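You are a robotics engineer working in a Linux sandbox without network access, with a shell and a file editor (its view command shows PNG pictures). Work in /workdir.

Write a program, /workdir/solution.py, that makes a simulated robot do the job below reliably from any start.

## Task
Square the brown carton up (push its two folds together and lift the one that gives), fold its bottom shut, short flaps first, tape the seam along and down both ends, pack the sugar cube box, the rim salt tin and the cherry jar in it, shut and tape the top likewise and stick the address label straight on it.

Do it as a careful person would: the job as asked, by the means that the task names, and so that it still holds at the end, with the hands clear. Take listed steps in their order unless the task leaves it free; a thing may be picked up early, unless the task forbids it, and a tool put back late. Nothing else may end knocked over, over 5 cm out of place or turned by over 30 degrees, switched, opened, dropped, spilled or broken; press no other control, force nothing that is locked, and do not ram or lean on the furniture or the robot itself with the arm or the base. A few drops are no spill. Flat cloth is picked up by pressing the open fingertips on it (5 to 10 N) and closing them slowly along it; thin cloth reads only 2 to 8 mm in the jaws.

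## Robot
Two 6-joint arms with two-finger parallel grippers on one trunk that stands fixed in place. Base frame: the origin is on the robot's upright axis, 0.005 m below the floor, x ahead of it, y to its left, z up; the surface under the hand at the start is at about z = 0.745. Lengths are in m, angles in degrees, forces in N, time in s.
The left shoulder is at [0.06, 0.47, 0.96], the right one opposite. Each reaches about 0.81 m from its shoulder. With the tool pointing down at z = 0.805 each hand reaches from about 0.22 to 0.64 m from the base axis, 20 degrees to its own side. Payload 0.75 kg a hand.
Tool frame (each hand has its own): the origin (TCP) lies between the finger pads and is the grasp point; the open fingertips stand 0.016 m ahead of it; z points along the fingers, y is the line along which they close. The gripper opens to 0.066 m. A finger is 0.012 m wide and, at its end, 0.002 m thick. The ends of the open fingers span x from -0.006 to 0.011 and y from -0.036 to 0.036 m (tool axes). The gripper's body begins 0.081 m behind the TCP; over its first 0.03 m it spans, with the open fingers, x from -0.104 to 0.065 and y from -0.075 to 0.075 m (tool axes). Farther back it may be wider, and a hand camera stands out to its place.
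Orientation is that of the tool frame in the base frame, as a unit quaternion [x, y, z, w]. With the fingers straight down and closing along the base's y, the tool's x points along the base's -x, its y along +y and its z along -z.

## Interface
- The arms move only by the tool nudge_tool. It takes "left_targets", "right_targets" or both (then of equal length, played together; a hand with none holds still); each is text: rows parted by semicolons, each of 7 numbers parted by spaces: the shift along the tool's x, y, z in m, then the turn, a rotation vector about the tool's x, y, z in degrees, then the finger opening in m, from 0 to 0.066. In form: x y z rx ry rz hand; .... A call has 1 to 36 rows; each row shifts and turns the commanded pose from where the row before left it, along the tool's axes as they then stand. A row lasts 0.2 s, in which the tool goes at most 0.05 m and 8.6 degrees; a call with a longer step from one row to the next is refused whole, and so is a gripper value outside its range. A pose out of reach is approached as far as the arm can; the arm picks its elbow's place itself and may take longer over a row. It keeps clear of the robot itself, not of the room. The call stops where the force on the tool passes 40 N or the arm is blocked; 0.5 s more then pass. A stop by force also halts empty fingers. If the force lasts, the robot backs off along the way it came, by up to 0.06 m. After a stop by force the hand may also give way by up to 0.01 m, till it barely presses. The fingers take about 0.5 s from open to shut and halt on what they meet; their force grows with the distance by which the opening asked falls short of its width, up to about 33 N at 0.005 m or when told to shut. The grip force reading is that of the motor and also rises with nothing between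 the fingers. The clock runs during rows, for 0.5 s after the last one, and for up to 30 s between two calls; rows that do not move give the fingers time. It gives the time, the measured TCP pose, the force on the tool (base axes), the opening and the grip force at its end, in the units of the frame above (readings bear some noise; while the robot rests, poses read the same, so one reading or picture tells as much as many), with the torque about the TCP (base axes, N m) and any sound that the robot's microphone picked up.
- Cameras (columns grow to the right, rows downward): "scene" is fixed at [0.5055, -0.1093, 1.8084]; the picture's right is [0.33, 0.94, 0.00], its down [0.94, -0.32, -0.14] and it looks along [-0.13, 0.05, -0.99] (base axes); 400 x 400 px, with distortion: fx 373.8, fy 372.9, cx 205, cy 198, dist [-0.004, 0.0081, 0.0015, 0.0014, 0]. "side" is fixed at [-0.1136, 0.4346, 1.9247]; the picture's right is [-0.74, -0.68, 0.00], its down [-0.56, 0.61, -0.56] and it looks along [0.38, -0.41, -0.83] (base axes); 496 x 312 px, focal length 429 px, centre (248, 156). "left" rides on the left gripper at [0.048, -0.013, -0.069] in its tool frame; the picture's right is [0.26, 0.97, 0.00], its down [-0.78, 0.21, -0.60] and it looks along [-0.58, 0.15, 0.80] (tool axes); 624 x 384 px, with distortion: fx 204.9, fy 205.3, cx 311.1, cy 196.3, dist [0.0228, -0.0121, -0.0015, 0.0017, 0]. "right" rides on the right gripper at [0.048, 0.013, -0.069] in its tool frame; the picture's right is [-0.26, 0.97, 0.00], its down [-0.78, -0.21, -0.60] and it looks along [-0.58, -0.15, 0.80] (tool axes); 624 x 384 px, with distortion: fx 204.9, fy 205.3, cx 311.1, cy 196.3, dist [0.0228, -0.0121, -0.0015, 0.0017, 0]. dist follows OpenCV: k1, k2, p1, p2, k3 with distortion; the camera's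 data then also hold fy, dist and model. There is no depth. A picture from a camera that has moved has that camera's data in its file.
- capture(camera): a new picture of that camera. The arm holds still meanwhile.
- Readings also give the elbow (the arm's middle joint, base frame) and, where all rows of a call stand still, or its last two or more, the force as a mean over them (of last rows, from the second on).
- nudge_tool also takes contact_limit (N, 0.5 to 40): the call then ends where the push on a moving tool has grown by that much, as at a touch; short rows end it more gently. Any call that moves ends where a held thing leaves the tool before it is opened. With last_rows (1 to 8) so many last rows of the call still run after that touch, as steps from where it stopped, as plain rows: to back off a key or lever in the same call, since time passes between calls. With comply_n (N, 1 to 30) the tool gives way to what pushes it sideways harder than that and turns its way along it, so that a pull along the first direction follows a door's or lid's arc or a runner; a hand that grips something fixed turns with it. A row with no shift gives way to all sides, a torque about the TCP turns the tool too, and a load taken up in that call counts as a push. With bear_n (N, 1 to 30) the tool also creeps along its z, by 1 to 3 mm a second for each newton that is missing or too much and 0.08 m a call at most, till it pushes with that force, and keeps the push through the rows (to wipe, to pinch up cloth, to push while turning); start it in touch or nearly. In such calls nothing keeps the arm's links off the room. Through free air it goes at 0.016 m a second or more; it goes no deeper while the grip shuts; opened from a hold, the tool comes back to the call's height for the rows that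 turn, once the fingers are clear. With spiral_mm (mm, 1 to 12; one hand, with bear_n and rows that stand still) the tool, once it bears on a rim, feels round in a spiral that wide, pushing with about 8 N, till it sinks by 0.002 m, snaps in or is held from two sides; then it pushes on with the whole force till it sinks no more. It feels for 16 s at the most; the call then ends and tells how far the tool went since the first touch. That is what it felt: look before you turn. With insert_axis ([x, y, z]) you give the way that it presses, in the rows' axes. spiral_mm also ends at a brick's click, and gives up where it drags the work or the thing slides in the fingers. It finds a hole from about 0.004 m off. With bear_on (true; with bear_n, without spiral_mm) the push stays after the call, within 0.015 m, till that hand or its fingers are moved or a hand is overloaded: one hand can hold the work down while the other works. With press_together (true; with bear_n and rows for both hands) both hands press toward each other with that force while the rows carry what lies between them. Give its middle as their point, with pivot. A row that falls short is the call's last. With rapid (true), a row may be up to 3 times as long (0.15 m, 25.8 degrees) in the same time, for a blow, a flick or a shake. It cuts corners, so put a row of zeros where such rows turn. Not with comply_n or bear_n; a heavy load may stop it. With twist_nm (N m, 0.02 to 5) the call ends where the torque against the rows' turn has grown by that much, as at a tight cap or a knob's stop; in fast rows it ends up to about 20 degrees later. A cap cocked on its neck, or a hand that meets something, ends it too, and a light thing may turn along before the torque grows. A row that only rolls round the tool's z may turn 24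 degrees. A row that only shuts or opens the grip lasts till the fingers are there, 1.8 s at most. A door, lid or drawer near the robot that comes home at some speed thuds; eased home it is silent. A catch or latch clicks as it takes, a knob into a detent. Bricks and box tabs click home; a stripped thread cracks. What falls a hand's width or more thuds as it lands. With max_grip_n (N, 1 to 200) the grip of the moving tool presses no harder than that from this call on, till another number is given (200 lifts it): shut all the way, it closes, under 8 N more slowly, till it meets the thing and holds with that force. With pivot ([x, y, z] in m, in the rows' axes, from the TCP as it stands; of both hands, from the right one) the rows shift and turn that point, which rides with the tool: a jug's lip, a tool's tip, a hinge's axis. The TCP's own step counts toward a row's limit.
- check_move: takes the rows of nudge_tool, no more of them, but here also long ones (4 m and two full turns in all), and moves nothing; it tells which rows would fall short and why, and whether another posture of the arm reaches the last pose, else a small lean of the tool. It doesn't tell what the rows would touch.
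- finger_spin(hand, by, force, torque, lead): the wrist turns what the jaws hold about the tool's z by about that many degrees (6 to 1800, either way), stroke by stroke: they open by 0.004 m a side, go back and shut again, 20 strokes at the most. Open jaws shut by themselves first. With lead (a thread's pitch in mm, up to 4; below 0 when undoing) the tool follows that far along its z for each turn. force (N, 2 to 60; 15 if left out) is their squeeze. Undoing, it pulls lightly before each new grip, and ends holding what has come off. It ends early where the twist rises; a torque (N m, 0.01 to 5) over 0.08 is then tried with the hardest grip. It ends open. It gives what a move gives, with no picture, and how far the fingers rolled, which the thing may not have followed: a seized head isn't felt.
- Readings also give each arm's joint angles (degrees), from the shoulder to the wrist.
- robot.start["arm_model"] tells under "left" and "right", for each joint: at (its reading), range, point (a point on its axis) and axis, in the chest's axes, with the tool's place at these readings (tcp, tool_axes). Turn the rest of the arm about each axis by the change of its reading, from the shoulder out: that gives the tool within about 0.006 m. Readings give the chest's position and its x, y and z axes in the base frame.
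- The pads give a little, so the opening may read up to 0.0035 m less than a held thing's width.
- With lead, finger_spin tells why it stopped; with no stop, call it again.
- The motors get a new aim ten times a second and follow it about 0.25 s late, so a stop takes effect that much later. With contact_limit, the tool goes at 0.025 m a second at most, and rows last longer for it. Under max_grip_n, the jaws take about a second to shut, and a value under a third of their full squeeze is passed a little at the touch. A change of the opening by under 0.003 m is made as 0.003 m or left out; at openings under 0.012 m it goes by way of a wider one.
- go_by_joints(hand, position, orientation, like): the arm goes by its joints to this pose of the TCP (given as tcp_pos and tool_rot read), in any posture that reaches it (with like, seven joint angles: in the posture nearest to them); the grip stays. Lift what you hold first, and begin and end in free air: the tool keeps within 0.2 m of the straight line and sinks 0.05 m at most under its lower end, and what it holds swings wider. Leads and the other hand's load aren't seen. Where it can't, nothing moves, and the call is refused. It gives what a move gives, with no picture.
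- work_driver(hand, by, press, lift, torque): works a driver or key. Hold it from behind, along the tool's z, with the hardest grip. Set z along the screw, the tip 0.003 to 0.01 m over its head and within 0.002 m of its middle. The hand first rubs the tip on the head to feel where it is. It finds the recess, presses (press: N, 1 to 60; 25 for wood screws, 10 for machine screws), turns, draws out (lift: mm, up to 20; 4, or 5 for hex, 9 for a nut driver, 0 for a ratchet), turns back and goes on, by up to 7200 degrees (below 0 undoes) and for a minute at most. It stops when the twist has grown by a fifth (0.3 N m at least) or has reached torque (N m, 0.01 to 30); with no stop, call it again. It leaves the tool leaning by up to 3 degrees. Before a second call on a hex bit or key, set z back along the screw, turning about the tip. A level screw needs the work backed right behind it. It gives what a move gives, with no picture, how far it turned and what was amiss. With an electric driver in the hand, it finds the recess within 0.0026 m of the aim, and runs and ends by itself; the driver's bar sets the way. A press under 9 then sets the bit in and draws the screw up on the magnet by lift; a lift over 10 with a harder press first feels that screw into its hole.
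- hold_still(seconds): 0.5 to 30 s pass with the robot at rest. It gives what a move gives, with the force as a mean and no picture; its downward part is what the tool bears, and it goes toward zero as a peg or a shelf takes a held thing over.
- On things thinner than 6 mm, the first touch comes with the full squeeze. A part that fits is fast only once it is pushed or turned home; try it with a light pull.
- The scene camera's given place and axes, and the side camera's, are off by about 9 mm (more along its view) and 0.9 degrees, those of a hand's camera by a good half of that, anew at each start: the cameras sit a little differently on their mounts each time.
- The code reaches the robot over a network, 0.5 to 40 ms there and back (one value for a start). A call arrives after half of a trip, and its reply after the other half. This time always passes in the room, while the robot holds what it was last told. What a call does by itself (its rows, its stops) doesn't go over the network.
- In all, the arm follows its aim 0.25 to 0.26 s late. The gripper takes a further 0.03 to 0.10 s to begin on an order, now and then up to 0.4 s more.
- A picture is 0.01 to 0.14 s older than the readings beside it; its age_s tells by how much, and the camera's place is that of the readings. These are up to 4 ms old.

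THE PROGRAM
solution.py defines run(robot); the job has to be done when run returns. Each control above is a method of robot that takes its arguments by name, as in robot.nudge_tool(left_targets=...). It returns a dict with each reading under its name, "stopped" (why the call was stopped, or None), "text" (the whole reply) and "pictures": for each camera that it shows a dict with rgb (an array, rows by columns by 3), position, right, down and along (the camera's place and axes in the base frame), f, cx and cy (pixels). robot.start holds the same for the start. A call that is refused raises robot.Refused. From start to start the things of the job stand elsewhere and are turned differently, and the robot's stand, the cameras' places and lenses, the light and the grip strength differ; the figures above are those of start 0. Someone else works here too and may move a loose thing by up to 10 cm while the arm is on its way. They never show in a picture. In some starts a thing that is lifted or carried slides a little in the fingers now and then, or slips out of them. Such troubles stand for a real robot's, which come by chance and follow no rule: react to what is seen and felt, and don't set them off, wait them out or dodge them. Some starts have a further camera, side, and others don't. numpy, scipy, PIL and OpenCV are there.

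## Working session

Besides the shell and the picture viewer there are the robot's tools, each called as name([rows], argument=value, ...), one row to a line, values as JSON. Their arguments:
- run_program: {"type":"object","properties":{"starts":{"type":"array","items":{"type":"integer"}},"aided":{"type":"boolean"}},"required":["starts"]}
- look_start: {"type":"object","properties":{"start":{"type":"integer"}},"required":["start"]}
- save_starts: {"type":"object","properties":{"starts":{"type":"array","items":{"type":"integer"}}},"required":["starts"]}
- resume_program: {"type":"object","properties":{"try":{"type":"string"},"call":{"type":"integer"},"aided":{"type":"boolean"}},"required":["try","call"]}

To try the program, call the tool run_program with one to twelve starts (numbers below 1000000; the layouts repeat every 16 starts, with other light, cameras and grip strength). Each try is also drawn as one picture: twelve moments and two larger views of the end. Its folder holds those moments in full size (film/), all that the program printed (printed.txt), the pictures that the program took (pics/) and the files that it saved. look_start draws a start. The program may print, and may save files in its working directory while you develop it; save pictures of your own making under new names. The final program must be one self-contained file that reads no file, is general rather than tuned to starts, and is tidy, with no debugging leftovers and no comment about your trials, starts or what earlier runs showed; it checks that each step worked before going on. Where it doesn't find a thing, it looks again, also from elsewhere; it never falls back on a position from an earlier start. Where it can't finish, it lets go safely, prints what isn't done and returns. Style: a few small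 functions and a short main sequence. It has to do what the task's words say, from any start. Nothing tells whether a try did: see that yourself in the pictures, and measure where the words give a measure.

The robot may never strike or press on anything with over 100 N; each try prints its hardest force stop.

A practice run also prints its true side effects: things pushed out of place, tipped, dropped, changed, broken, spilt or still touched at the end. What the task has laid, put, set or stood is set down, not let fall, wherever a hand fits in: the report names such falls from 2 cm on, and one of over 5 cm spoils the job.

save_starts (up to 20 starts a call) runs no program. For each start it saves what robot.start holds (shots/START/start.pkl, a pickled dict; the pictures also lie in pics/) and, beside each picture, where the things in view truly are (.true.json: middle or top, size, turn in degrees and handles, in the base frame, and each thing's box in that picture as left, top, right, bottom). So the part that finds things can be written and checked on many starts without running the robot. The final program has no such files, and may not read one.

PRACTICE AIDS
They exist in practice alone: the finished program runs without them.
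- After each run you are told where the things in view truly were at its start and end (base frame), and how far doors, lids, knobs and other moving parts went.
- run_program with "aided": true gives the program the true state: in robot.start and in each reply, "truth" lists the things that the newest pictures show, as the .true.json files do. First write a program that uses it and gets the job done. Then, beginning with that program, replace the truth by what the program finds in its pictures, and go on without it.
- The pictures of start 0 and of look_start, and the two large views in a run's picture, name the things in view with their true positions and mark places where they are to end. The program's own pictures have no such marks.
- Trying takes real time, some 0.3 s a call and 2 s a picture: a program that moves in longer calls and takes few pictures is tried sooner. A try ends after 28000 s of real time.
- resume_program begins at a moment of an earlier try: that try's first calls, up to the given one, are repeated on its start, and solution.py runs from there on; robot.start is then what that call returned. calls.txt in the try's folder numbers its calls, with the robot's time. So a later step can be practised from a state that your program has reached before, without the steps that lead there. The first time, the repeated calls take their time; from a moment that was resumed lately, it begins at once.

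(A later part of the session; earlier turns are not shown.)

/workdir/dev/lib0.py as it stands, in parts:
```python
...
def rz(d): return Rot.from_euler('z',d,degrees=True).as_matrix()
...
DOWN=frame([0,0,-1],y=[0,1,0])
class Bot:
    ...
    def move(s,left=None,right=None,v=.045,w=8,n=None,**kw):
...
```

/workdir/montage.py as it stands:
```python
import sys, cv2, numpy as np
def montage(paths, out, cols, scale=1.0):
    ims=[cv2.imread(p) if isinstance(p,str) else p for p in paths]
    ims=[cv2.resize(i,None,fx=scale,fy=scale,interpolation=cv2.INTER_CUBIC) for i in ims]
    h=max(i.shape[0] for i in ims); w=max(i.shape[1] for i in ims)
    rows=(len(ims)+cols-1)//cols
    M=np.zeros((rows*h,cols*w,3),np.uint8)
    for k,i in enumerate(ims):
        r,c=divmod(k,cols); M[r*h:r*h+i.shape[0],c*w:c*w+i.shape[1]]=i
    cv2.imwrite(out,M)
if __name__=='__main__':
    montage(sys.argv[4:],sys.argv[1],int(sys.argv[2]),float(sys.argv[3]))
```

run_program(starts=[2])

```text
start 2: the program ran to its end; ended at 21 s after 22 calls; force stops 0; side effects: none; picture: runs/004_start2/film.png
truly, at the start (base frame, m): brown carton middle [0.353, -0.16, 0.743], turned -89.0 degrees; sugar cube box middle [0.475, 0.249, 0.759], turned -107.0 degrees; brown carton inside top [0.304, -0.162, 0.83], turned -89.0 degrees; rim salt tin middle [0.427, 0.068, 0.759], turned 107.0 degrees; cherry jar middle [0.583, 0.188, 0.772], turned 15.0 degrees; address label middle [0.606, 0.046, 0.817], turned -130.0 degrees; brown carton left wall middle [0.352, -0.125, 0.75], turned to 2.0 degrees (shut 90.0, open 0.0); brown carton front top flap middle [0.452, -0.158, 0.743], turned to 0.0 degrees (shut 90.0, open 0.0); brown carton left top flap middle [0.447, -0.123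, 0.75], turned to 0.0 degrees (shut 90.0, open 0.0); brown carton back wall middle [0.357, -0.33, 0.753], turned to 178.0 degrees (shut 90.0, open 0.0); brown carton back top flap middle [0.456, -0.328, 0.753], turned to 0.0 degrees (shut 90.0, open 0.0); brown carton left bottom flap middle [0.257, -0.128, 0.75], turned to 0.0 degrees (shut 90.0, open 0.0); brown carton front bottom flap middle [0.254, -0.163, 0.743], turned to 0.0 degrees (shut 90.0, open 0.0); brown carton back bottom flap middle [0.258, -0.333, 0.753], turned to 0.0 degrees (shut 90.0, open 0.0); label feeder middle [0.626, 0.029, 0.779], turned -130.0 degrees; red tape gun middle [0.537, -0.555, 0.771], turned -7.0 degrees
truly, at the end (base frame, m): brown carton middle [0.353, -0.16, 0.743], turned -89.0 degrees; sugar cube box middle [0.475, 0.249, 0.759], turned -107.0 degrees; brown carton inside top [0.304, -0.162, 0.83], turned -89.0 degrees; rim salt tin middle [0.427, 0.068, 0.759], turned 107.0 degrees; cherry jar middle [0.583, 0.188, 0.772], turned 15.0 degrees; address label middle [0.606, 0.046, 0.817], turned -130.0 degrees; brown carton back top flap middle [0.456, -0.328, 0.753], turned to 0.0 degrees (shut 90.0, open 0.0); brown carton back wall middle [0.357, -0.33, 0.753], turned to 178.0 degrees (shut 90.0, open 0.0); red tape gun middle [0.537, -0.555, 0.771], turned -7.0 degrees; brown carton back bottom flap middle [0.258, -0.333, 0.753], turned to 0.0 degrees (shut 90.0, open 0.0); brown carton front top flap middle [0.452, -0.158, 0.743], turned to 0.0 degrees (shut 90.0, open 0.0); brown carton left top flap middle [0.447, -0.123, 0.75], turned to 0.0 degrees (shut 90.0, open 0.0); brown carton left wall middle [0.352, -0.125, 0.75], turned to 2.0 degrees (shut 90.0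, open 0.0); brown carton front bottom flap middle [0.254, -0.163, 0.743], turned to 0.0 degrees (shut 90.0, open 0.0); brown carton left bottom flap middle [0.257, -0.128, 0.75], turned to 0.0 degrees (shut 90.0, open 0.0); leaflet middle [0.829, -0.258, 0.874], turned -91.0 degrees
truly, parts that move: brown carton left wall turns from 90 (shut) to 0 (open) degrees: 2 at the start, 2 to 2 on the way, 2 at the end; brown carton front top flap turns from 90 (shut) to 0 (open) degrees: 0 at the start, 0 to 0 on the way, 0 at the end; brown carton left top flap turns from 90 (shut) to 0 (open) degrees: 0 at the start, 0 to 0 on the way, 0 at the end; brown carton back wall turns from 90 (shut) to 0 (open) degrees: 178 at the start, 178 to 178 on the way, 178 at the end; brown carton back top flap turns from 90 (shut) to 0 (open) degrees: 0 at the start, 0 to 0 on the way, 0 at the end; brown carton left bottom flap turns from 90 (shut) to 0 (open) degrees: 0 at the start, 0 to 0 on the way, 0 at the end; brown carton front bottom flap turns from 90 (shut) to 0 (open) degrees: 0 at the start, 0 to 0 on the way, 0 at the end; brown carton back bottom flap turns from 90 (shut) to 0 (open) degrees: 0 at the start, 0 to 0 on the way, 0 at the end
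-12.9, 55.7, 0.0, 44.8, 9.3, 50.6, -17.2]
5.9 right cmd [ 0.74 -0.61  0.83] err mm [-0.6  5.7 -0.6] deg [ 1.  -0.   0.2] F [-31.3, 8.1, 1.4] g 0.0659 q [-13.3, 65.2, 0.0, 30.4, 9.1, 55.7, -16.5]
8.9 right cmd [ 0.62 -0.66  0.88] err mm [ -2.3   3.2 -22.9] deg [ 1.8  2.  -0.2] F [21.0, -7.9, -2.2] g 0.0659 q [-18.8, 65.8, 0.0, 18.9, 1.0, 97.8, -98.5]
9.8 right cmd [ 0.655 -0.66   0.8  ] err mm [ -3.6   6.7 -12.9] deg [ 1.2  1.8 -0.1] F [18.4, -5.4, -1.3] g 0.0659 q [-19.0, 59.3, 0.0, 46.3, 6.1, 62.4, -101.0]
10.8 right cmd [ 0.655 -0.6    0.84 ] err mm [ -2.7   1.8 -24.3] deg [ 1.2  1.8 -0.2] F [27.8, -6.9, -4.2] g 0.0659 q [-13.6, 52.6, 0.0, 53.8, 4.8, 61.1, -95.2]
13.7 right cmd [ 0.63 -0.58  0.88] err mm [ 0.   0.4 -2.1] deg [0.5 0.3 0.1] F [-32.6, 5.0, -3.1] g 0.0659 q [-11.0, 56.0, 0.0, 34.2, 0.4, 90.2, -11.2]
16.6 right cmd [ 0.655 -0.57   0.84 ] err mm [ -4.5   2.  -21.5] deg [1.5 2.  0.1] F [27.2, -5.9, -3.9] g 0.0659 q [-10.7, 50.5, 0.0, 57.3, 4.4, 59.7, 77.6]
time_s: 18.2
left_tcp_pos: [0.2754, 0.0924, 1.0794]
left_tool_rot: [0.0, 1.0, 0.005, -0.003]
left_wrist_force: [-3.1, 5.7, -5.2]
left_ft_torque: [-0.32, -0.11, 0.03]
left_grip_width: 0.0659
left_gripper_force: 0.0
left_joint angles: [60.3, 16.2, 0.0, 64.7, 0.0, 99.8, 60.3]
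left_elbow: [0.1301, 0.3479, 1.2321]
right_tcp_pos: [0.4516, -0.4008, 0.9365]
right_tool_rot: [0.004, 1.0, -0.002, -0.015]
right_wrist_force: [15.8, 2.5, -1.0]
right_ft_torque: [0.15, -0.31, -0.06]
right_grip_width: 0.0659
right_gripper_force: 0.0
right_joint angles: [10.0, 12.3, 0.0, 98.0, 0.1, 71.4, 10.4]
right_elbow: [0.18, -0.449, 1.2399]
chest position: [-0.0, 0.0, 0.9601]
chest axes: [[1.0, 0.0, 0.0], [0.0, 1.0, 0.0], [0.0, 0.0, 1.0]]
time_s: 20.7
left_tcp_pos: [0.2754, 0.0924, 1.0794]
left_tool_rot: [0.0, 1.0, 0.005, -0.003]
left_wrist_force: [-2.7, 4.4, -5.0]
left_mean force: [-3.42, 5.45, -4.6]
left_ft_torque: [-0.36, -0.13, -0.03]
left_grip_width: 0.0659
left_gripper_force: 0.2
left_joint angles: [60.3, 16.2, 0.0, 64.7, 0.0, 99.8, 60.3]
left_elbow: [0.1301, 0.3479, 1.2321]
right_tcp_pos: [0.4504, -0.4007, 0.936]
right_tool_rot: [0.004, 1.0, -0.002, -0.016]
right_wrist_force: [16.6, 2.3, -0.7]
right_mean force: [15.89, 1.97, -1.38]
right_ft_torque: [0.15, -0.36, -0.05]
right_grip_width: 0.0659
right_gripper_force: 0.1
right_joint angles: [10.0, 12.3, 0.0, 98.2, 0.1, 71.5, 10.3]
right_elbow: [0.1798, -0.4489, 1.2408]
chest position: [-0.0, 0.0, 0.9601]
chest axes: [[1.0, 0.0, 0.0], [0.0, 1.0, 0.0], [0.0, 0.0, 1.0]]
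```

```bash
cd /workdir; head -12 runs/004_start2/printed.txt | cut -c1-900; P=runs/004_start2/pics; python3 montage.py tmp/m.png 2 1.2 $(ls $P/*_right.png | tail -n +2)
```

```text
{'stopped': None, 'text': 'right hand would fall short: row 1 (row 1: the arm is stretched; short by 0.449 m and 0.0 degrees; no clear posture reaches the last pose from here)', 'right hand would fall short': 'row 1 (row 1: the arm is stretched; short by 0.449 m and 0.0 degrees; no clear posture reaches the last pose from here)', 'pictures': {}}
every row is in reach
right hand would fall short: row 1 (row 1: the arm would meet the robot's body; short by 0.088 m and 0.0 degrees; no clear posture reaches the last pose from here)
right hand would fall short: row 1 (row 1: the arm is stretched; short by 0.102 m and 0.0 degrees; no clear posture reaches the last pose from here)
right hand would fall short: row 1 (row 1: joint 6 at its end (1 is at the shoulder); short by 0.002 m and 61.0 degrees; another posture of the arm reaches the last pose)
2.5 right cmd [ 0.55 -0.56  0.95] err mm [-0.4  4.3 -1.2] deg [ 0.5  0.  -0.1] F [-19.7, 3.6, -4.9] g 0.0659 q [-10.1, 29.7, 0.0, 68.4, 0.5, 82.0, -10.1]
3.6 right cmd [ 0.63 -0.58  0.88] err mm [0.2 4.4 0.1] deg [ 0.6  0.  -0.1] F [-31.2, 5.7, -3.5] g 0.0659 q [-10.7, 55.1, 0.0, 35.6, 0.5, 89.5, -10.6]
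5.2 right cmd [ 0.72 -0.6   0.85] err mm [1.5 3.6 1.7] deg [ 0.6 -0.   0.3] F [9.4, -1.5, 4.9] g 0.0659 q [-12.9, 55.7, 0.0, 44.8, 9.3, 50.6, -17.2]
5.9 right cmd [ 0.74 -0.61  0.83] err mm [-0.6  5.7 -0.6] deg [ 1.  -0.   0.2] F [-31.3, 8.1, 1.4] g 0.0659 q [-13.3, 65.2, 0.0, 30.4, 9.1, 55.7, -16.5]
8.9 right cmd [ 0.62 -0.66  0.88] err mm [ -2.3   3.2 -22.9] deg [ 1.8  2.  -0.2] F [21.0, -7.9, -2.2] g 0.0659 q [-18.8, 65.8, 0.0, 18.9, 1.0, 97.8, -98.5]
9.8 right cmd [ 0.655 -0.66   0.8  ] err mm [ -3.6   6.7 -12.9] deg [ 1.2  1.8 -0.1] F [18.4, -5.4, -1.3] g 0.0659 q [-19.0, 59.3, 0.0, 46.3, 6.1, 62.4, -101.0]
10.8 right cmd [ 0.655 -0.6    0.84 ] err mm [ -2.7   1.8 -24.3] deg [ 1.2  1.8 -0.2] F [27.8, -6.9, -4.2] g 0.0659 q [-13.6, 52.6, 0.0, 53.8, 4.8, 61.1, -95.2]
```

View /workdir/tmp/m.png

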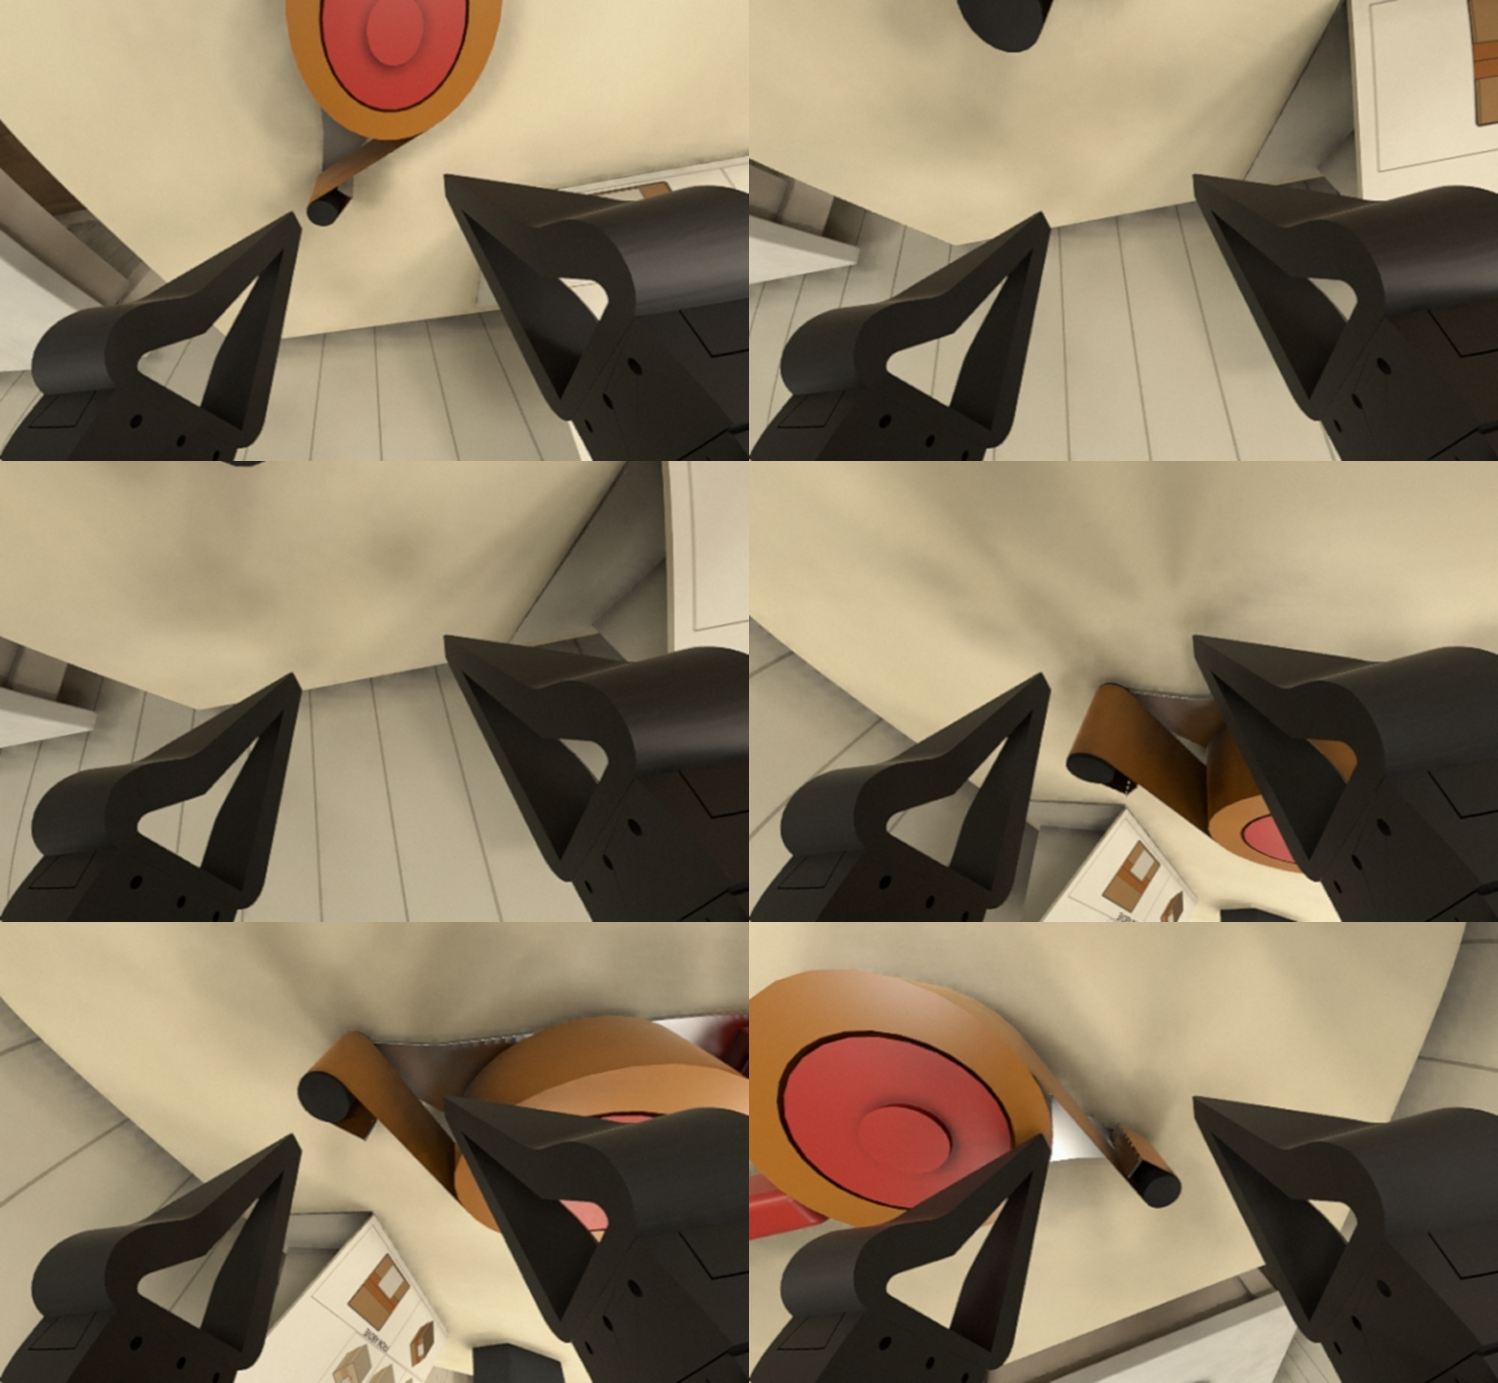

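```bash
cd /workdir; python3 -c "
import importlib
for m in ['matplotlib','numba','sklearn','skimage','scipy','cv2','numpy']:
    try: print(m, importlib.import_module(m).__version__)
    except Exception as e: print(m,'no')
"; which gcc cc
cat > dev/kin.py <<'E'
import numpy as np, cv2, time, pickle
from scipy.spatial.transform import Rotation as Rot
np.set_printoptions(precision=4, suppress=True, linewidth=200)
X,Y,Z=np.eye(3)
def unit(v):
    v=np.asarray(v,float); return v/np.linalg.norm(v)
def Rx(a): c,s=np.cos(a),np.sin(a); return np.array([[1,0,0],[0,c,-s],[0,s,c]])
def Ry(a): c,s=np.cos(a),np.sin(a); return np.array([[c,0,s],[0,1,0],[-s,0,c]])
def Rz(a): c,s=np.cos(a),np.sin(a); return np.array([[c,-s,0],[s,c,0],[0,0,1]])
SH={'left':np.array([.06,.47,.96]),'right':np.array([.06,-.47,.96])}
UP=np.array([.05955,0,.3]); FORE=.3; HAND=.1997
def q_of(h,read):
    q=np.radians([read[i] for i in (0,1,3,4,5,6)])
    return q*([-1,1,1,-1,1,-1] if h=='left' else 1)
def chain(h,q):
    A=Rz(q[0]); B=A@Ry(q[1]); e=SH[h]+B@UP; C=B@Ry(q[2]-np.pi/2); w=e+C[:,0]*FORE
    D=C@Rx(q[3]); E=D@Ry(q[4]); R=E@Rx(q[5])@Ry(np.pi/2); p=w+HAND*R[:,2]
    return p,R,np.array([SH[h],SH[h],e,w,w,w]),np.array([Z,A[:,1],A[:,1],C[:,0],D[:,1],E[:,0]])
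def fk(h,q): return chain(h,q)[:2]
def jac(h,q):
    p,R,P,A=chain(h,q); return np.vstack([np.cross(A,p-P).T,A.T])
def ik(h,p,R,near):
    w=p-HAND*R[:,2]-SH[h]; q0=np.arctan2(w[1],w[0]); r=np.hypot(w[0],w[1]); d=np.linalg.norm(w); L=np.linalg.norm(UP)
    if d>L+FORE: return None
    a=np.arctan2(r,w[2])-np.arccos((L*L+d*d-FORE**2)/(2*L*d)); q1=a-np.arctan2(UP[0],UP[2])
    q2=np.arctan2(r-L*np.sin(a),w[2]-L*np.cos(a))-q1
    M=(Rz(q0)@Ry(q1+q2-np.pi/2)).T@R@Ry(-np.pi/2)
    best=None
    for s in (1,-1):
        q=np.array([q0,q1,q2,np.arctan2(s*M[1,0],-s*M[2,0]),s*np.arccos(np.clip(M[0,0],-1,1)),np.arctan2(s*M[0,1],s*M[0,2])])
        q=near+(q-near+np.pi)%(2*np.pi)-np.pi
        if best is None or np.abs(q-near).sum()<np.abs(best-near).sum(): best=q
    return best
E
cat > dev/e3.py <<'E'
def run(robot):
    b=Bot(robot); b.show=lambda h:None
    rng=np.random.default_rng(1); log=[]; pics=[]
    T={t['name']:t for t in robot.start['truth']}
    c=np.array(T['brown carton']['centre'])
    home={'left':[.33,.15,1.0],'right':[.35,-.25,1.0]}
    for h in home:
        b.o=robot.go_by_joints(hand=h,position=home[h],orientation=[0,1,0,0]); b.cmd[h]=(np.array(home[h]),DOWN)
    pics.append(('scene',b.o,robot.capture(camera='scene')['pictures']['scene']))
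    for h,oth,park in (('right','left',[.35,.4,1.0]),('left','right',[.35,-.6,1.0])):
        b.move(**{oth:(park,DOWN)})
        for i in range(26):
            while 1:
                if h=='right':
                    p=np.array([rng.uniform(.3,.52),c[1]-.08+rng.uniform(-.22,.22),rng.uniform(.88,1.08)])
                else:
                    p=np.array([rng.uniform(.3,.52),c[1]+rng.uniform(-.05,.3),rng.uniform(.88,1.08)])
                R=Rot.from_rotvec([rng.uniform(-55,10) if h=='left' else rng.uniform(-25,45),rng.uniform(-15,40),0],degrees=True).as_matrix()@rz(rng.uniform(-90,90))@DOWN
                q=ik(h,p,R,q_of(h,b.o[h+'_joint angles']))
                if q is None or q[2]<.6 or not .3<q[4]<2.0 or abs(q[3])>1.5: continue
                cam=p+R@[.048,0,-.069]; al=R@[-.58,0,.8]
                if al@unit(c+[0,-.08,0]-cam)<.85: continue
                break
            for k in range(3):
                pp=p+(rng.normal(size=3)*.015 if k else 0); RR=Rot.from_rotvec(rng.normal(size=3)*(4 if k else 0),degrees=True).as_matrix()@R
                prev=b.cmd[h]
                b.move(**{h:(pp,RR)})
                o={k:v for k,v in b.o.items() if k not in('truth','pictures')}
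                if 'short' in o['text'] or o['stopped']:
                    print(h,i,[l for l in o['text'].split('\n') if 'short' in l],o['stopped'])
                    b.o=robot.go_by_joints(hand=h,position=home[h],orientation=[0,1,0,0]); b.cmd[h]=(np.array(home[h]),DOWN); break
                log.append((h,prev,b.cmd[h],o))
            b.o=robot.hold_still(seconds=.5)
            log.append((h,None,b.cmd[h],b.o))
            pics.append((h,b.o,robot.capture(camera=h)['pictures'][h],b.cmd[h]))
            if i%4==0: pics.append(('scene',b.o,robot.capture(camera='scene')['pictures']['scene']))
    pickle.dump((robot.start,log,pics),open('cal.pkl','wb'))
E
cat dev/lib0.py dev/kin.py dev/e3.py > solution.py
```

```text
matplotlib no
numba no
sklearn no
skimage no
scipy 1.16.1
cv2 4.12.0
numpy 2.3.5
which: no gcc in (/usr/local/sbin:/usr/local/bin:/usr/sbin:/usr/bin:/sbin:/bin)
which: no cc in (/usr/local/sbin:/usr/local/bin:/usr/sbin:/usr/bin:/sbin:/bin)
```

run_program(starts=[0,4,13], aided=true)

```text
start 0: the program ran to its end; ended at 266 s after 278 calls; force stops 0; side effects: none; picture: runs/005_start0/film.png
truly, at the start (base frame, m): brown carton middle [0.407, -0.194, 0.746], turned -92.0 degrees; sugar cube box middle [0.505, -0.037, 0.762], turned -11.0 degrees; brown carton inside top [0.357, -0.192, 0.833], turned -92.0 degrees; rim salt tin middle [0.382, 0.242, 0.762], turned -99.0 degrees; cherry jar middle [0.388, -0.016, 0.775], turned -57.0 degrees; address label middle [0.491, 0.12, 0.82], turned -92.0 degrees; label feeder middle [0.517, 0.12, 0.782], turned -92.0 degrees; brown carton left bottom flap middle [0.314, -0.155, 0.753], turned to 0.0 degrees (shut 90.0, open 0.0); brown carton left wall middle [0.408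, -0.159, 0.753], turned to 2.0 degrees (shut 90.0, open 0.0); brown carton front bottom flap middle [0.308, -0.19, 0.746], turned to 0.0 degrees (shut 90.0, open 0.0); brown carton back bottom flap middle [0.301, -0.36, 0.756], turned to 0.0 degrees (shut 90.0, open 0.0); brown carton back wall middle [0.4, -0.364, 0.756], turned to 178.0 degrees (shut 90.0, open 0.0); brown carton left top flap middle [0.503, -0.163, 0.753], turned to 0.0 degrees (shut 90.0, open 0.0); brown carton front top flap middle [0.506, -0.199, 0.746], turned to 0.0 degrees (shut 90.0, open 0.0); brown carton back top flap middle [0.498, -0.368, 0.756], turned to 0.0 degrees (shut 90.0, open 0.0)
truly, at the end (base frame, m): brown carton middle [0.407, -0.194, 0.746], turned -92.0 degrees; sugar cube box middle [0.505, -0.037, 0.762], turned -11.0 degrees; brown carton inside top [0.357, -0.192, 0.833], turned -92.0 degrees; rim salt tin middle [0.382, 0.242, 0.762], turned -99.0 degrees; cherry jar middle [0.388, -0.016, 0.775], turned -57.0 degrees; address label middle [0.491, 0.12, 0.82], turned -92.0 degrees; brown carton left bottom flap middle [0.314, -0.155, 0.753], turned to 0.0 degrees (shut 90.0, open 0.0); brown carton left wall middle [0.408, -0.159, 0.753], turned to 2.0 degrees (shut 90.0, open 0.0); red tape gun middle [0.381, -0.587, 0.774], turned 8.0 degrees; brown carton front bottom flap middle [0.308, -0.19, 0.746], turned to 0.0 degrees (shut 90.0, open 0.0); brown carton left top flap middle [0.503, -0.163, 0.753], turned to 0.0 degrees (shut 90.0, open 0.0); brown carton front top flap middle [0.506, -0.199, 0.746], turned to 0.0 degrees (shut 90.0, open 0.0); label feeder middle [0.517, 0.12, 0.782], turned -92.0 degrees; brown carton right wall middle [0.398, -0.399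, 0.749], turned to 2.0 degrees (shut 90.0, open 0.0); brown carton right bottom flap middle [0.303, -0.395, 0.749], turned to -0.0 degrees (shut 90.0, open 0.0); brown carton back wall middle [0.4, -0.364, 0.756], turned to 178.0 degrees (shut 90.0, open 0.0)
truly, parts that move: brown carton left bottom flap turns from 90 (shut) to 0 (open) degrees: 0 at the start, 0 to 0 on the way, 0 at the end; brown carton left wall turns from 90 (shut) to 0 (open) degrees: 2 at the start, 2 to 2 on the way, 2 at the end; brown carton front bottom flap turns from 90 (shut) to 0 (open) degrees: 0 at the start, 0 to 0 on the way, 0 at the end; brown carton back bottom flap turns from 90 (shut) to 0 (open) degrees: 0 at the start, 0 to 0 on the way, 0 at the end; brown carton back wall turns from 90 (shut) to 0 (open) degrees: 178 at the start, 178 to 178 on the way, 178 at the end; brown carton left top flap turns from 90 (shut) to 0 (open) degrees: 0 at the start, 0 to 0 on the way, 0 at the end; brown carton front top flap turns from 90 (shut) to 0 (open) degrees: 0 at the start, 0 to 0 on the way, 0 at the end; brown carton back top flap turns from 90 (shut) to 0 (open) degrees: 0 at the start, 0 to 0 on the way, 0 at the end
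left 11 ['left hand out of reach, approached as far as the arm can: row 8 (row 8: the arm is stretched; short by 0.004 m and 3.0 degrees)'] None
left 24 ['left hand out of reach, approached as far as the arm can: row 2 (row 2: the arm is stretched; short by 0.019 m and 4.0 degrees)'] None

start 4: the program ran to its end; ended at 272 s after 280 calls; force stops 0; side effects: none; picture: runs/005_start4/film.png
truly, at the start (base frame, m): brown carton middle [0.401, -0.137, 0.744], turned -88.0 degrees; sugar cube box middle [0.337, 0.19, 0.759], turned 132.0 degrees; brown carton inside top [0.352, -0.139, 0.831], turned -88.0 degrees; rim salt tin middle [0.296, 0.061, 0.759], turned 123.0 degrees; cherry jar middle [0.429, 0.044, 0.772], turned 159.0 degrees; address label middle [0.541, 0.134, 0.817], turned -113.0 degrees; brown carton left bottom flap middle [0.305, -0.105, 0.751], turned to 0.0 degrees (shut 90.0, open 0.0); brown carton front bottom flap middle [0.302, -0.14, 0.744], turned to 0.0 degrees (shut 90.0, open 0.0); brown carton left wall middle [0.4, -0.102, 0.751], turned to 2.0 degrees (shut 90.0, open 0.0); brown carton back bottom flap middle [0.307, -0.31, 0.754], turned to 0.0 degrees (shut 90.0, open 0.0); brown carton back wall middle [0.406, -0.307, 0.754], turned to 178.0 degrees (shut 90.0, open 0.0); brown carton left top flap middle [0.495, -0.099, 0.751], turned to 0.0 degrees (shut 90.0, open 0.0); label feeder middle [0.565, 0.123, 0.78], turned -113.0 degrees; brown carton front top flap middle [0.5, -0.134, 0.744], turned to 0.0 degrees (shut 90.0, open 0.0); brown carton back top flap middle [0.505, -0.304, 0.754], turned to 0.0 degrees (shut 90.0, open 0.0)
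truly, at the end (base frame, m): brown carton middle [0.401, -0.137, 0.744], turned -88.0 degrees; sugar cube box middle [0.337, 0.19, 0.759], turned 132.0 degrees; brown carton inside top [0.352, -0.139, 0.831], turned -88.0 degrees; rim salt tin middle [0.296, 0.061, 0.759], turned 123.0 degrees; cherry jar middle [0.429, 0.044, 0.772], turned 159.0 degrees; address label middle [0.541, 0.134, 0.817], turned -113.0 degrees; brown carton left top flap middle [0.495, -0.099, 0.751], turned to 0.0 degrees (shut 90.0, open 0.0); brown carton left wall middle [0.4, -0.102, 0.751], turned to 2.0 degrees (shut 90.0, open 0.0); label feeder middle [0.565, 0.123, 0.78], turned -113.0 degrees; brown carton front top flap middle [0.5, -0.134, 0.744], turned to 0.0 degrees (shut 90.0, open 0.0); brown carton left bottom flap middle [0.305, -0.105, 0.751], turned to 0.0 degrees (shut 90.0, open 0.0); red tape gun middle [0.472, -0.561, 0.771], turned 12.0 degrees; brown carton front bottom flap middle [0.302, -0.14, 0.744], turned to 0.0 degrees (shut 90.0, open 0.0); brown carton right bottom flap middle [0.312, -0.345, 0.747], turned to -0.0 degrees (shut 90.0, open 0.0); brown carton back top flap middle [0.505, -0.304, 0.754], turned to 0.0 degrees (shut 90.0, open 0.0); brown carton right wall middle [0.407, -0.342, 0.747], turned to 2.0 degrees (shut 90.0, open 0.0)
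truly, parts that move: brown carton left bottom flap turns from 90 (shut) to 0 (open) degrees: 0 at the start, 0 to 0 on the way, 0 at the end; brown carton front bottom flap turns from 90 (shut) to 0 (open) degrees: 0 at the start, 0 to 0 on the way, 0 at the end; brown carton left wall turns from 90 (shut) to 0 (open) degrees: 2 at the start, 2 to 2 on the way, 2 at the end; brown carton back bottom flap turns from 90 (shut) to 0 (open) degrees: 0 at the start, 0 to 0 on the way, 0 at the end; brown carton back wall turns from 90 (shut) to 0 (open) degrees: 178 at the start, 178 to 178 on the way, 178 at the end; brown carton left top flap turns from 90 (shut) to 0 (open) degrees: 0 at the start, 0 to 0 on the way, 0 at the end; brown carton front top flap turns from 90 (shut) to 0 (open) degrees: 0 at the start, 0 to 0 on the way, 0 at the end; brown carton back top flap turns from 90 (shut) to 0 (open) degrees: 0 at the start, 0 to 0 on the way, 0 at the end
left 3 ['left hand out of reach, approached as far as the arm can: row 2 (row 2: the arm is stretched; short by 0.008 m and 5.0 degrees)'] None

start 13: the program ran to its end; ended at 273 s after 279 calls; force stops 0; side effects: none; picture: runs/005_start13/film.png
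truly, at the start (base frame, m): brown carton middle [0.393, -0.155, 0.737], turned -94.0 degrees; sugar cube box middle [0.305, 0.096, 0.752], turned -94.0 degrees; brown carton inside top [0.344, -0.152, 0.823], turned -94.0 degrees; rim salt tin middle [0.392, 0.019, 0.752], turned 4.0 degrees; cherry jar middle [0.341, 0.19, 0.765], turned -159.0 degrees; address label middle [0.516, 0.112, 0.81], turned -94.0 degrees; label feeder middle [0.542, 0.111, 0.772], turned -94.0 degrees; brown carton left bottom flap middle [0.301, -0.114, 0.744], turned to 0.0 degrees (shut 90.0, open 0.0); brown carton front bottom flap middle [0.295, -0.148, 0.737], turned to 0.0 degrees (shut 90.0, open 0.0); brown carton left wall middle [0.395, -0.12, 0.744], turned to 2.0 degrees (shut 90.0, open 0.0); brown carton back bottom flap middle [0.283, -0.318, 0.746], turned to 0.0 degrees (shut 90.0, open 0.0); brown carton back wall middle [0.382, -0.325, 0.746], turned to 178.0 degrees (shut 90.0, open 0.0); brown carton left top flap middle [0.49, -0.126, 0.744], turned to 0.0 degrees (shut 90.0, open 0.0); brown carton front top flap middle [0.492, -0.162, 0.737], turned to 0.0 degrees (shut 90.0, open 0.0); brown carton back top flap middle [0.48, -0.331, 0.746], turned to 0.0 degrees (shut 90.0, open 0.0)
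truly, at the end (base frame, m): brown carton middle [0.393, -0.155, 0.737], turned -94.0 degrees; sugar cube box middle [0.305, 0.096, 0.752], turned -94.0 degrees; brown carton inside top [0.344, -0.152, 0.823], turned -94.0 degrees; rim salt tin middle [0.392, 0.019, 0.752], turned 4.0 degrees; cherry jar middle [0.341, 0.19, 0.765], turned -159.0 degrees; address label middle [0.516, 0.112, 0.81], turned -94.0 degrees; red tape gun middle [0.383, -0.591, 0.764], turned 6.0 degrees; label feeder middle [0.542, 0.111, 0.772], turned -94.0 degrees; brown carton left wall middle [0.395, -0.12, 0.744], turned to 2.0 degrees (shut 90.0, open 0.0); brown carton left bottom flap middle [0.301, -0.114, 0.744], turned to 0.0 degrees (shut 90.0, open 0.0); brown carton left top flap middle [0.49, -0.126, 0.744], turned to 0.0 degrees (shut 90.0, open 0.0); brown carton right wall middle [0.379, -0.36, 0.74], turned to 2.0 degrees (shut 90.0, open 0.0); brown carton front bottom flap middle [0.295, -0.148, 0.737], turned to 0.0 degrees (shut 90.0, open 0.0); brown carton right bottom flap middle [0.285, -0.353, 0.74], turned to -0.0 degrees (shut 90.0, open 0.0); brown carton front top flap middle [0.492, -0.162, 0.737], turned to 0.0 degrees (shut 90.0, open 0.0); brown carton back wall middle [0.382, -0.325, 0.746], turned to 178.0 degrees (shut 90.0, open 0.0)
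truly, parts that move: brown carton left bottom flap turns from 90 (shut) to 0 (open) degrees: 0 at the start, 0 to 0 on the way, 0 at the end; brown carton front bottom flap turns from 90 (shut) to 0 (open) degrees: 0 at the start, 0 to 0 on the way, 0 at the end; brown carton left wall turns from 90 (shut) to 0 (open) degrees: 2 at the start, 2 to 2 on the way, 2 at the end; brown carton back bottom flap turns from 90 (shut) to 0 (open) degrees: 0 at the start, 0 to 0 on the way, 0 at the end; brown carton back wall turns from 90 (shut) to 0 (open) degrees: 178 at the start, 178 to 178 on the way, 178 at the end; brown carton left top flap turns from 90 (shut) to 0 (open) degrees: 0 at the start, 0 to 0 on the way, 0 at the end; brown carton front top flap turns from 90 (shut) to 0 (open) degrees: 0 at the start, 0 to 0 on the way, 0 at the end; brown carton back top flap turns from 90 (shut) to 0 (open) degrees: 0 at the start, 0 to 0 on the way, 0 at the end
left 15 ['left hand out of reach, approached as far as the arm can: row 1 (row 1: the arm is stretched; short by 0.009 m and 2.0 degrees)'] None
left 16 ['left hand out of reach, approached as far as the arm can: row 1 (row 1: the arm is stretched; short by 0.007 m and 1.0 degrees)'] None
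```

```bash
ls -la /workdir/runs/*/cal.pkl
```

```text
-rw-r--r-- 1 agent agent 47569480 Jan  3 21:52 /workdir/runs/005_start0/cal.pkl
-rw-r--r-- 1 agent agent 47573864 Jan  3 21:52 /workdir/runs/005_start13/cal.pkl
-rw-r--r-- 1 agent agent 47578350 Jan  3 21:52 /workdir/runs/005_start4/cal.pkl
```

```bash
cd /workdir; df -h . | tail -1; cat > dev/an1.py <<'E'
import sys; sys.path.insert(0,'dev')
from kin import *
for s in (0,4,13):
  st,log,pics=pickle.load(open(f'runs/005_start{s}/cal.pkl','rb'))
  for H in ('right','left'):
    E=[];D=[];T=[];Q=[];FE=[];hold=[]
    for h,prev,cmd,o in log:
        if h!=H: continue
        q=q_of(h,o[h+'_joint angles']); p,R=fk(h,q)
        FE.append(np.r_[R.T@(o[h+'_tcp_pos']-p)*1e3,Rot.from_matrix(R.T@Rot.from_quat(o[h+'_tool_rot']).as_matrix()).as_rotvec(degrees=True)])
        if prev is None: hold.append(q-Q[-1]); continue
        qc=ik(h,*cmd,q); qp=ik(h,*prev,q)
        if qc is None or qp is None: continue
        E.append(qc-q); D.append(qc-qp); Q.append(q)
        T.append(-jac(h,q).T@np.r_[o[h+'_wrist_force'],o[h+'_ft_torque']])
    E,D,T,Q,FE=map(np.array,(E,D,T,Q,FE))
    print(s,H,'fk err',FE.mean(0).round(2),FE.std(0).round(2),'creep',np.median(np.abs(np.degrees(hold)),0).round(2))
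    for j in range(6):
        m=np.abs(np.degrees(D[:,j]))>2.5
        G=[]
        for q in Q:
            p,R,P,A=chain(H,q); e,w=P[2],P[3]; 
            f=lambda v:np.cross(v,-Z)@A[j]
            G.append([f(e-P[0])*(j<2),f(w-e)*(j<3),f(p-w),f(R[:,0]*.2)])
        G=np.array(G)
        A=np.c_[np.sign(D[:,j]),G,np.ones(len(G))]
        c=np.linalg.lstsq(A[m],np.degrees(E[m,j]),rcond=1e-4)[0]
        A2=np.c_[E[:,j],G,np.ones(len(G))]; c2=np.linalg.lstsq(A2,T[:,j],rcond=1e-4)[0]
        print('  j',j,'lag',c.round(2),'res %.2f'%np.std(A[m]@c-np.degrees(E[m,j])),'| tau',c2.round(2),'res %.2f'%np.std(A2@c2-T[:,j]))
E
python3 dev/an1.py
```

```text
/dev/vda        252G  1.6G   80G   2% /
0 right fk err [-0.06 -0.01  0.07  0.   -0.04  0.05] [0.24 0.19 0.26 0.05 0.06 0.06] creep [0.1 0.  0.1 0.1 0.1 0.1]
  j 0 lag [ 0.31  0.    0.    0.    0.   -0.04] res 0.19 | tau [5.29 0.   0.   0.   0.   0.1 ] res 1.01
  j 1 lag [ 1.12 -2.1   1.16 -1.34  0.2  -1.12] res 0.26 | tau [-11.53  -2.64 -16.61   0.25  -1.94   3.96] res 0.83
  j 2 lag [ 0.67 -0.   -4.14  1.9  -1.3   0.72] res 0.35 | tau [308.52  -0.    16.65  -3.55   4.75  -2.48] res 2.04
  j 3 lag [ 0.29  0.   -0.   -1.35  0.56  0.17] res 0.21 | tau [-15.29  -0.     0.    -0.19  -0.52  -0.  ] res 0.43
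  j 4 lag [ 0.36  0.   -0.   -1.62  1.11 -0.05] res 0.31 | tau [-125.92   -0.      0.     -1.19   -2.92   -0.08] res 2.43
  j 5 lag [ 0.39 -0.    0.   -0.    1.02  0.11] res 0.24 | tau [ 2.49 -0.    0.    0.   -0.01 -0.01] res 0.04
0 left fk err [-0.06  0.02  0.02 -0.   -0.05 -0.04] [0.29 0.32 0.3  0.06 0.07 0.06] creep [0.   0.1  0.2  0.15 0.2  0.1 ]
  j 0 lag [ 0.18  0.    0.    0.    0.   -0.03] res 0.14 | tau [152.71   0.     0.     0.     0.    -0.01] res 2.33
  j 1 lag [ 1.22 -2.67  4.19  0.66 -0.49 -2.11] res 0.40 | tau [ 3.16  3.57 -0.33 -1.66  4.85 -0.7 ] res 1.29
  j 2 lag [ 0.73 -0.   -0.45 -1.69  1.05 -0.12] res 0.53 | tau [175.12   0.   -33.9   -1.68   5.18  11.91] res 2.54
  j 3 lag [ 0.29 -0.   -0.   -3.53  0.79  0.13] res 0.30 | tau [ 2.17 -0.   -0.    0.35  0.03 -0.1 ] res 0.51
  j 4 lag [0.36 0.   0.   1.52 1.67 0.17] res 0.34 | tau [-172.58    0.     -0.    -11.03    0.65    0.35] res 2.99
  j 5 lag [ 0.31  0.    0.   -0.   -0.6  -0.09] res 0.29 | tau [ 0.65  0.    0.   -0.    0.    0.  ] res 0.04
4 right fk err [-0.09  0.01  0.01 -0.   -0.05  0.04] [0.21 0.21 0.24 0.06 0.06 0.06] creep [0.05 0.1  0.1  0.1  0.1  0.1 ]
  j 0 lag [0.27 0.   0.   0.   0.   0.02] res 0.15 | tau [-3.85  0.    0.    0.    0.    0.03] res 1.03
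  j 1 lag [ 1.04 -2.92 -1.45  0.73 -0.07 -0.38] res 0.47 | tau [-10.52  -0.33 -16.17   3.88  -4.38   3.63] res 0.92
  j 2 lag [ 0.68  0.   -1.59 -1.56 -0.13 -0.01] res 0.50 | tau [250.05  -0.     4.93   9.38  -1.13   0.67] res 2.10
  j 3 lag [ 0.29  0.   -0.   -2.39  0.4   0.04] res 0.21 | tau [-0.85  0.   -0.    0.12 -0.52 -0.04] res 0.44
  j 4 lag [ 0.29 -0.    0.   -1.64 -0.04 -0.  ] res 0.33 | tau [-164.29   -0.      0.      4.2    -4.87    0.43] res 2.12
  j 5 lag [ 0.28  0.    0.   -0.    1.48  0.11] res 0.22 | tau [ 2.15  0.    0.   -0.    0.05  0.  ] res 0.04
4 left fk err [-0.07  0.03  0.08  0.01 -0.04 -0.05] [0.27 0.28 0.26 0.06 0.07 0.08] creep [0.   0.15 0.3  0.15 0.2  0.1 ]
  j 0 lag [ 0.17  0.    0.    0.    0.   -0.01] res 0.12 | tau [153.4    0.     0.     0.     0.     0.09] res 2.36
  j 1 lag [ 1.26 -5.3   5.56 -0.43 -0.24 -1.94] res 0.41 | tau [-3.49  3.6  -8.5  -5.35  2.29  1.31] res 1.20
  j 2 lag [ 0.57  0.   -6.75  0.4  -0.99  1.46] res 0.49 | tau [248.07   0.    -6.92  -1.18   4.74   3.95] res 2.14
  j 3 lag [ 0.37  0.   -0.   -1.55  0.81 -0.24] res 0.30 | tau [-4.35 -0.    0.   -1.42  0.63  0.02] res 0.52
  j 4 lag [ 0.36  0.    0.   -1.47  0.52  0.  ] res 0.35 | tau [-260.57   -0.     -0.    -15.34   -6.46   -1.16] res 2.78
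  j 5 lag [ 0.3  -0.    0.   -0.   -0.36  0.1 ] res 0.28 | tau [ 0.5  -0.   -0.    0.   -0.06 -0.01] res 0.05
13 right fk err [-0.11 -0.02  0.04  0.   -0.05  0.05] [0.24 0.21 0.25 0.07 0.06 0.06] creep [0.05 0.1  0.1  0.1  0.1  0.1 ]
  j 0 lag [0.26 0.   0.   0.   0.   0.01] res 0.14 | tau [-30.22   0.     0.     0.     0.     0.07] res 1.06
  j 1 lag [ 1.13 -2.    2.13 -0.53 -0.83 -1.51] res 0.24 | tau [-11.2   -1.79 -22.32   4.29  -4.     5.44] res 0.89
  j 2 lag [ 0.74  0.   -4.24  1.08  0.07  0.79] res 0.27 | tau [312.99  -0.    11.97   3.91  -1.44  -1.13] res 1.54
  j 3 lag [ 0.27 -0.    0.   -2.34  0.63 -0.01] res 0.21 | tau [-16.54   0.     0.     0.37  -0.47   0.02] res 0.46
  j 4 lag [ 0.37 -0.    0.   -1.89  0.23  0.04] res 0.33 | tau [-169.71   -0.     -0.     -1.28   -4.05    0.32] res 2.30
  j 5 lag [ 0.31  0.    0.   -0.    1.82  0.11] res 0.22 | tau [ 2.16  0.    0.    0.   -0.05 -0.  ] res 0.04
13 left fk err [-0.06 -0.01 -0.01 -0.01 -0.05 -0.05] [0.25 0.27 0.27 0.06 0.06 0.06] creep [0.  0.1 0.3 0.2 0.2 0.1]
  j 0 lag [ 0.16  0.    0.    0.    0.   -0.05] res 0.09 | tau [140.8    0.     0.     0.     0.     0.26] res 2.02
  j 1 lag [ 1.25 -4.53  0.05 -0.97  0.12 -0.43] res 0.23 | tau [-1.39 -4.83  5.22  0.48 -0.23 -1.25] res 1.28
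  j 2 lag [ 0.57  0.   -0.45  0.58  0.24 -0.16] res 0.49 | tau [252.35   0.    24.81  10.49  -7.99  -7.1 ] res 2.20
  j 3 lag [ 0.35  0.    0.   -1.91  0.04 -0.08] res 0.27 | tau [-6.67 -0.   -0.   -2.42 -0.43  0.13] res 0.51
  j 4 lag [ 0.37 -0.    0.   -2.45  1.23 -0.02] res 0.34 | tau [-218.58    0.     -0.     -6.29   -7.04   -1.32] res 2.57
  j 5 lag [ 0.28 -0.    0.   -0.    0.89  0.01] res 0.29 | tau [-0.06 -0.    0.    0.   -0.1   0.01] res 0.05
```

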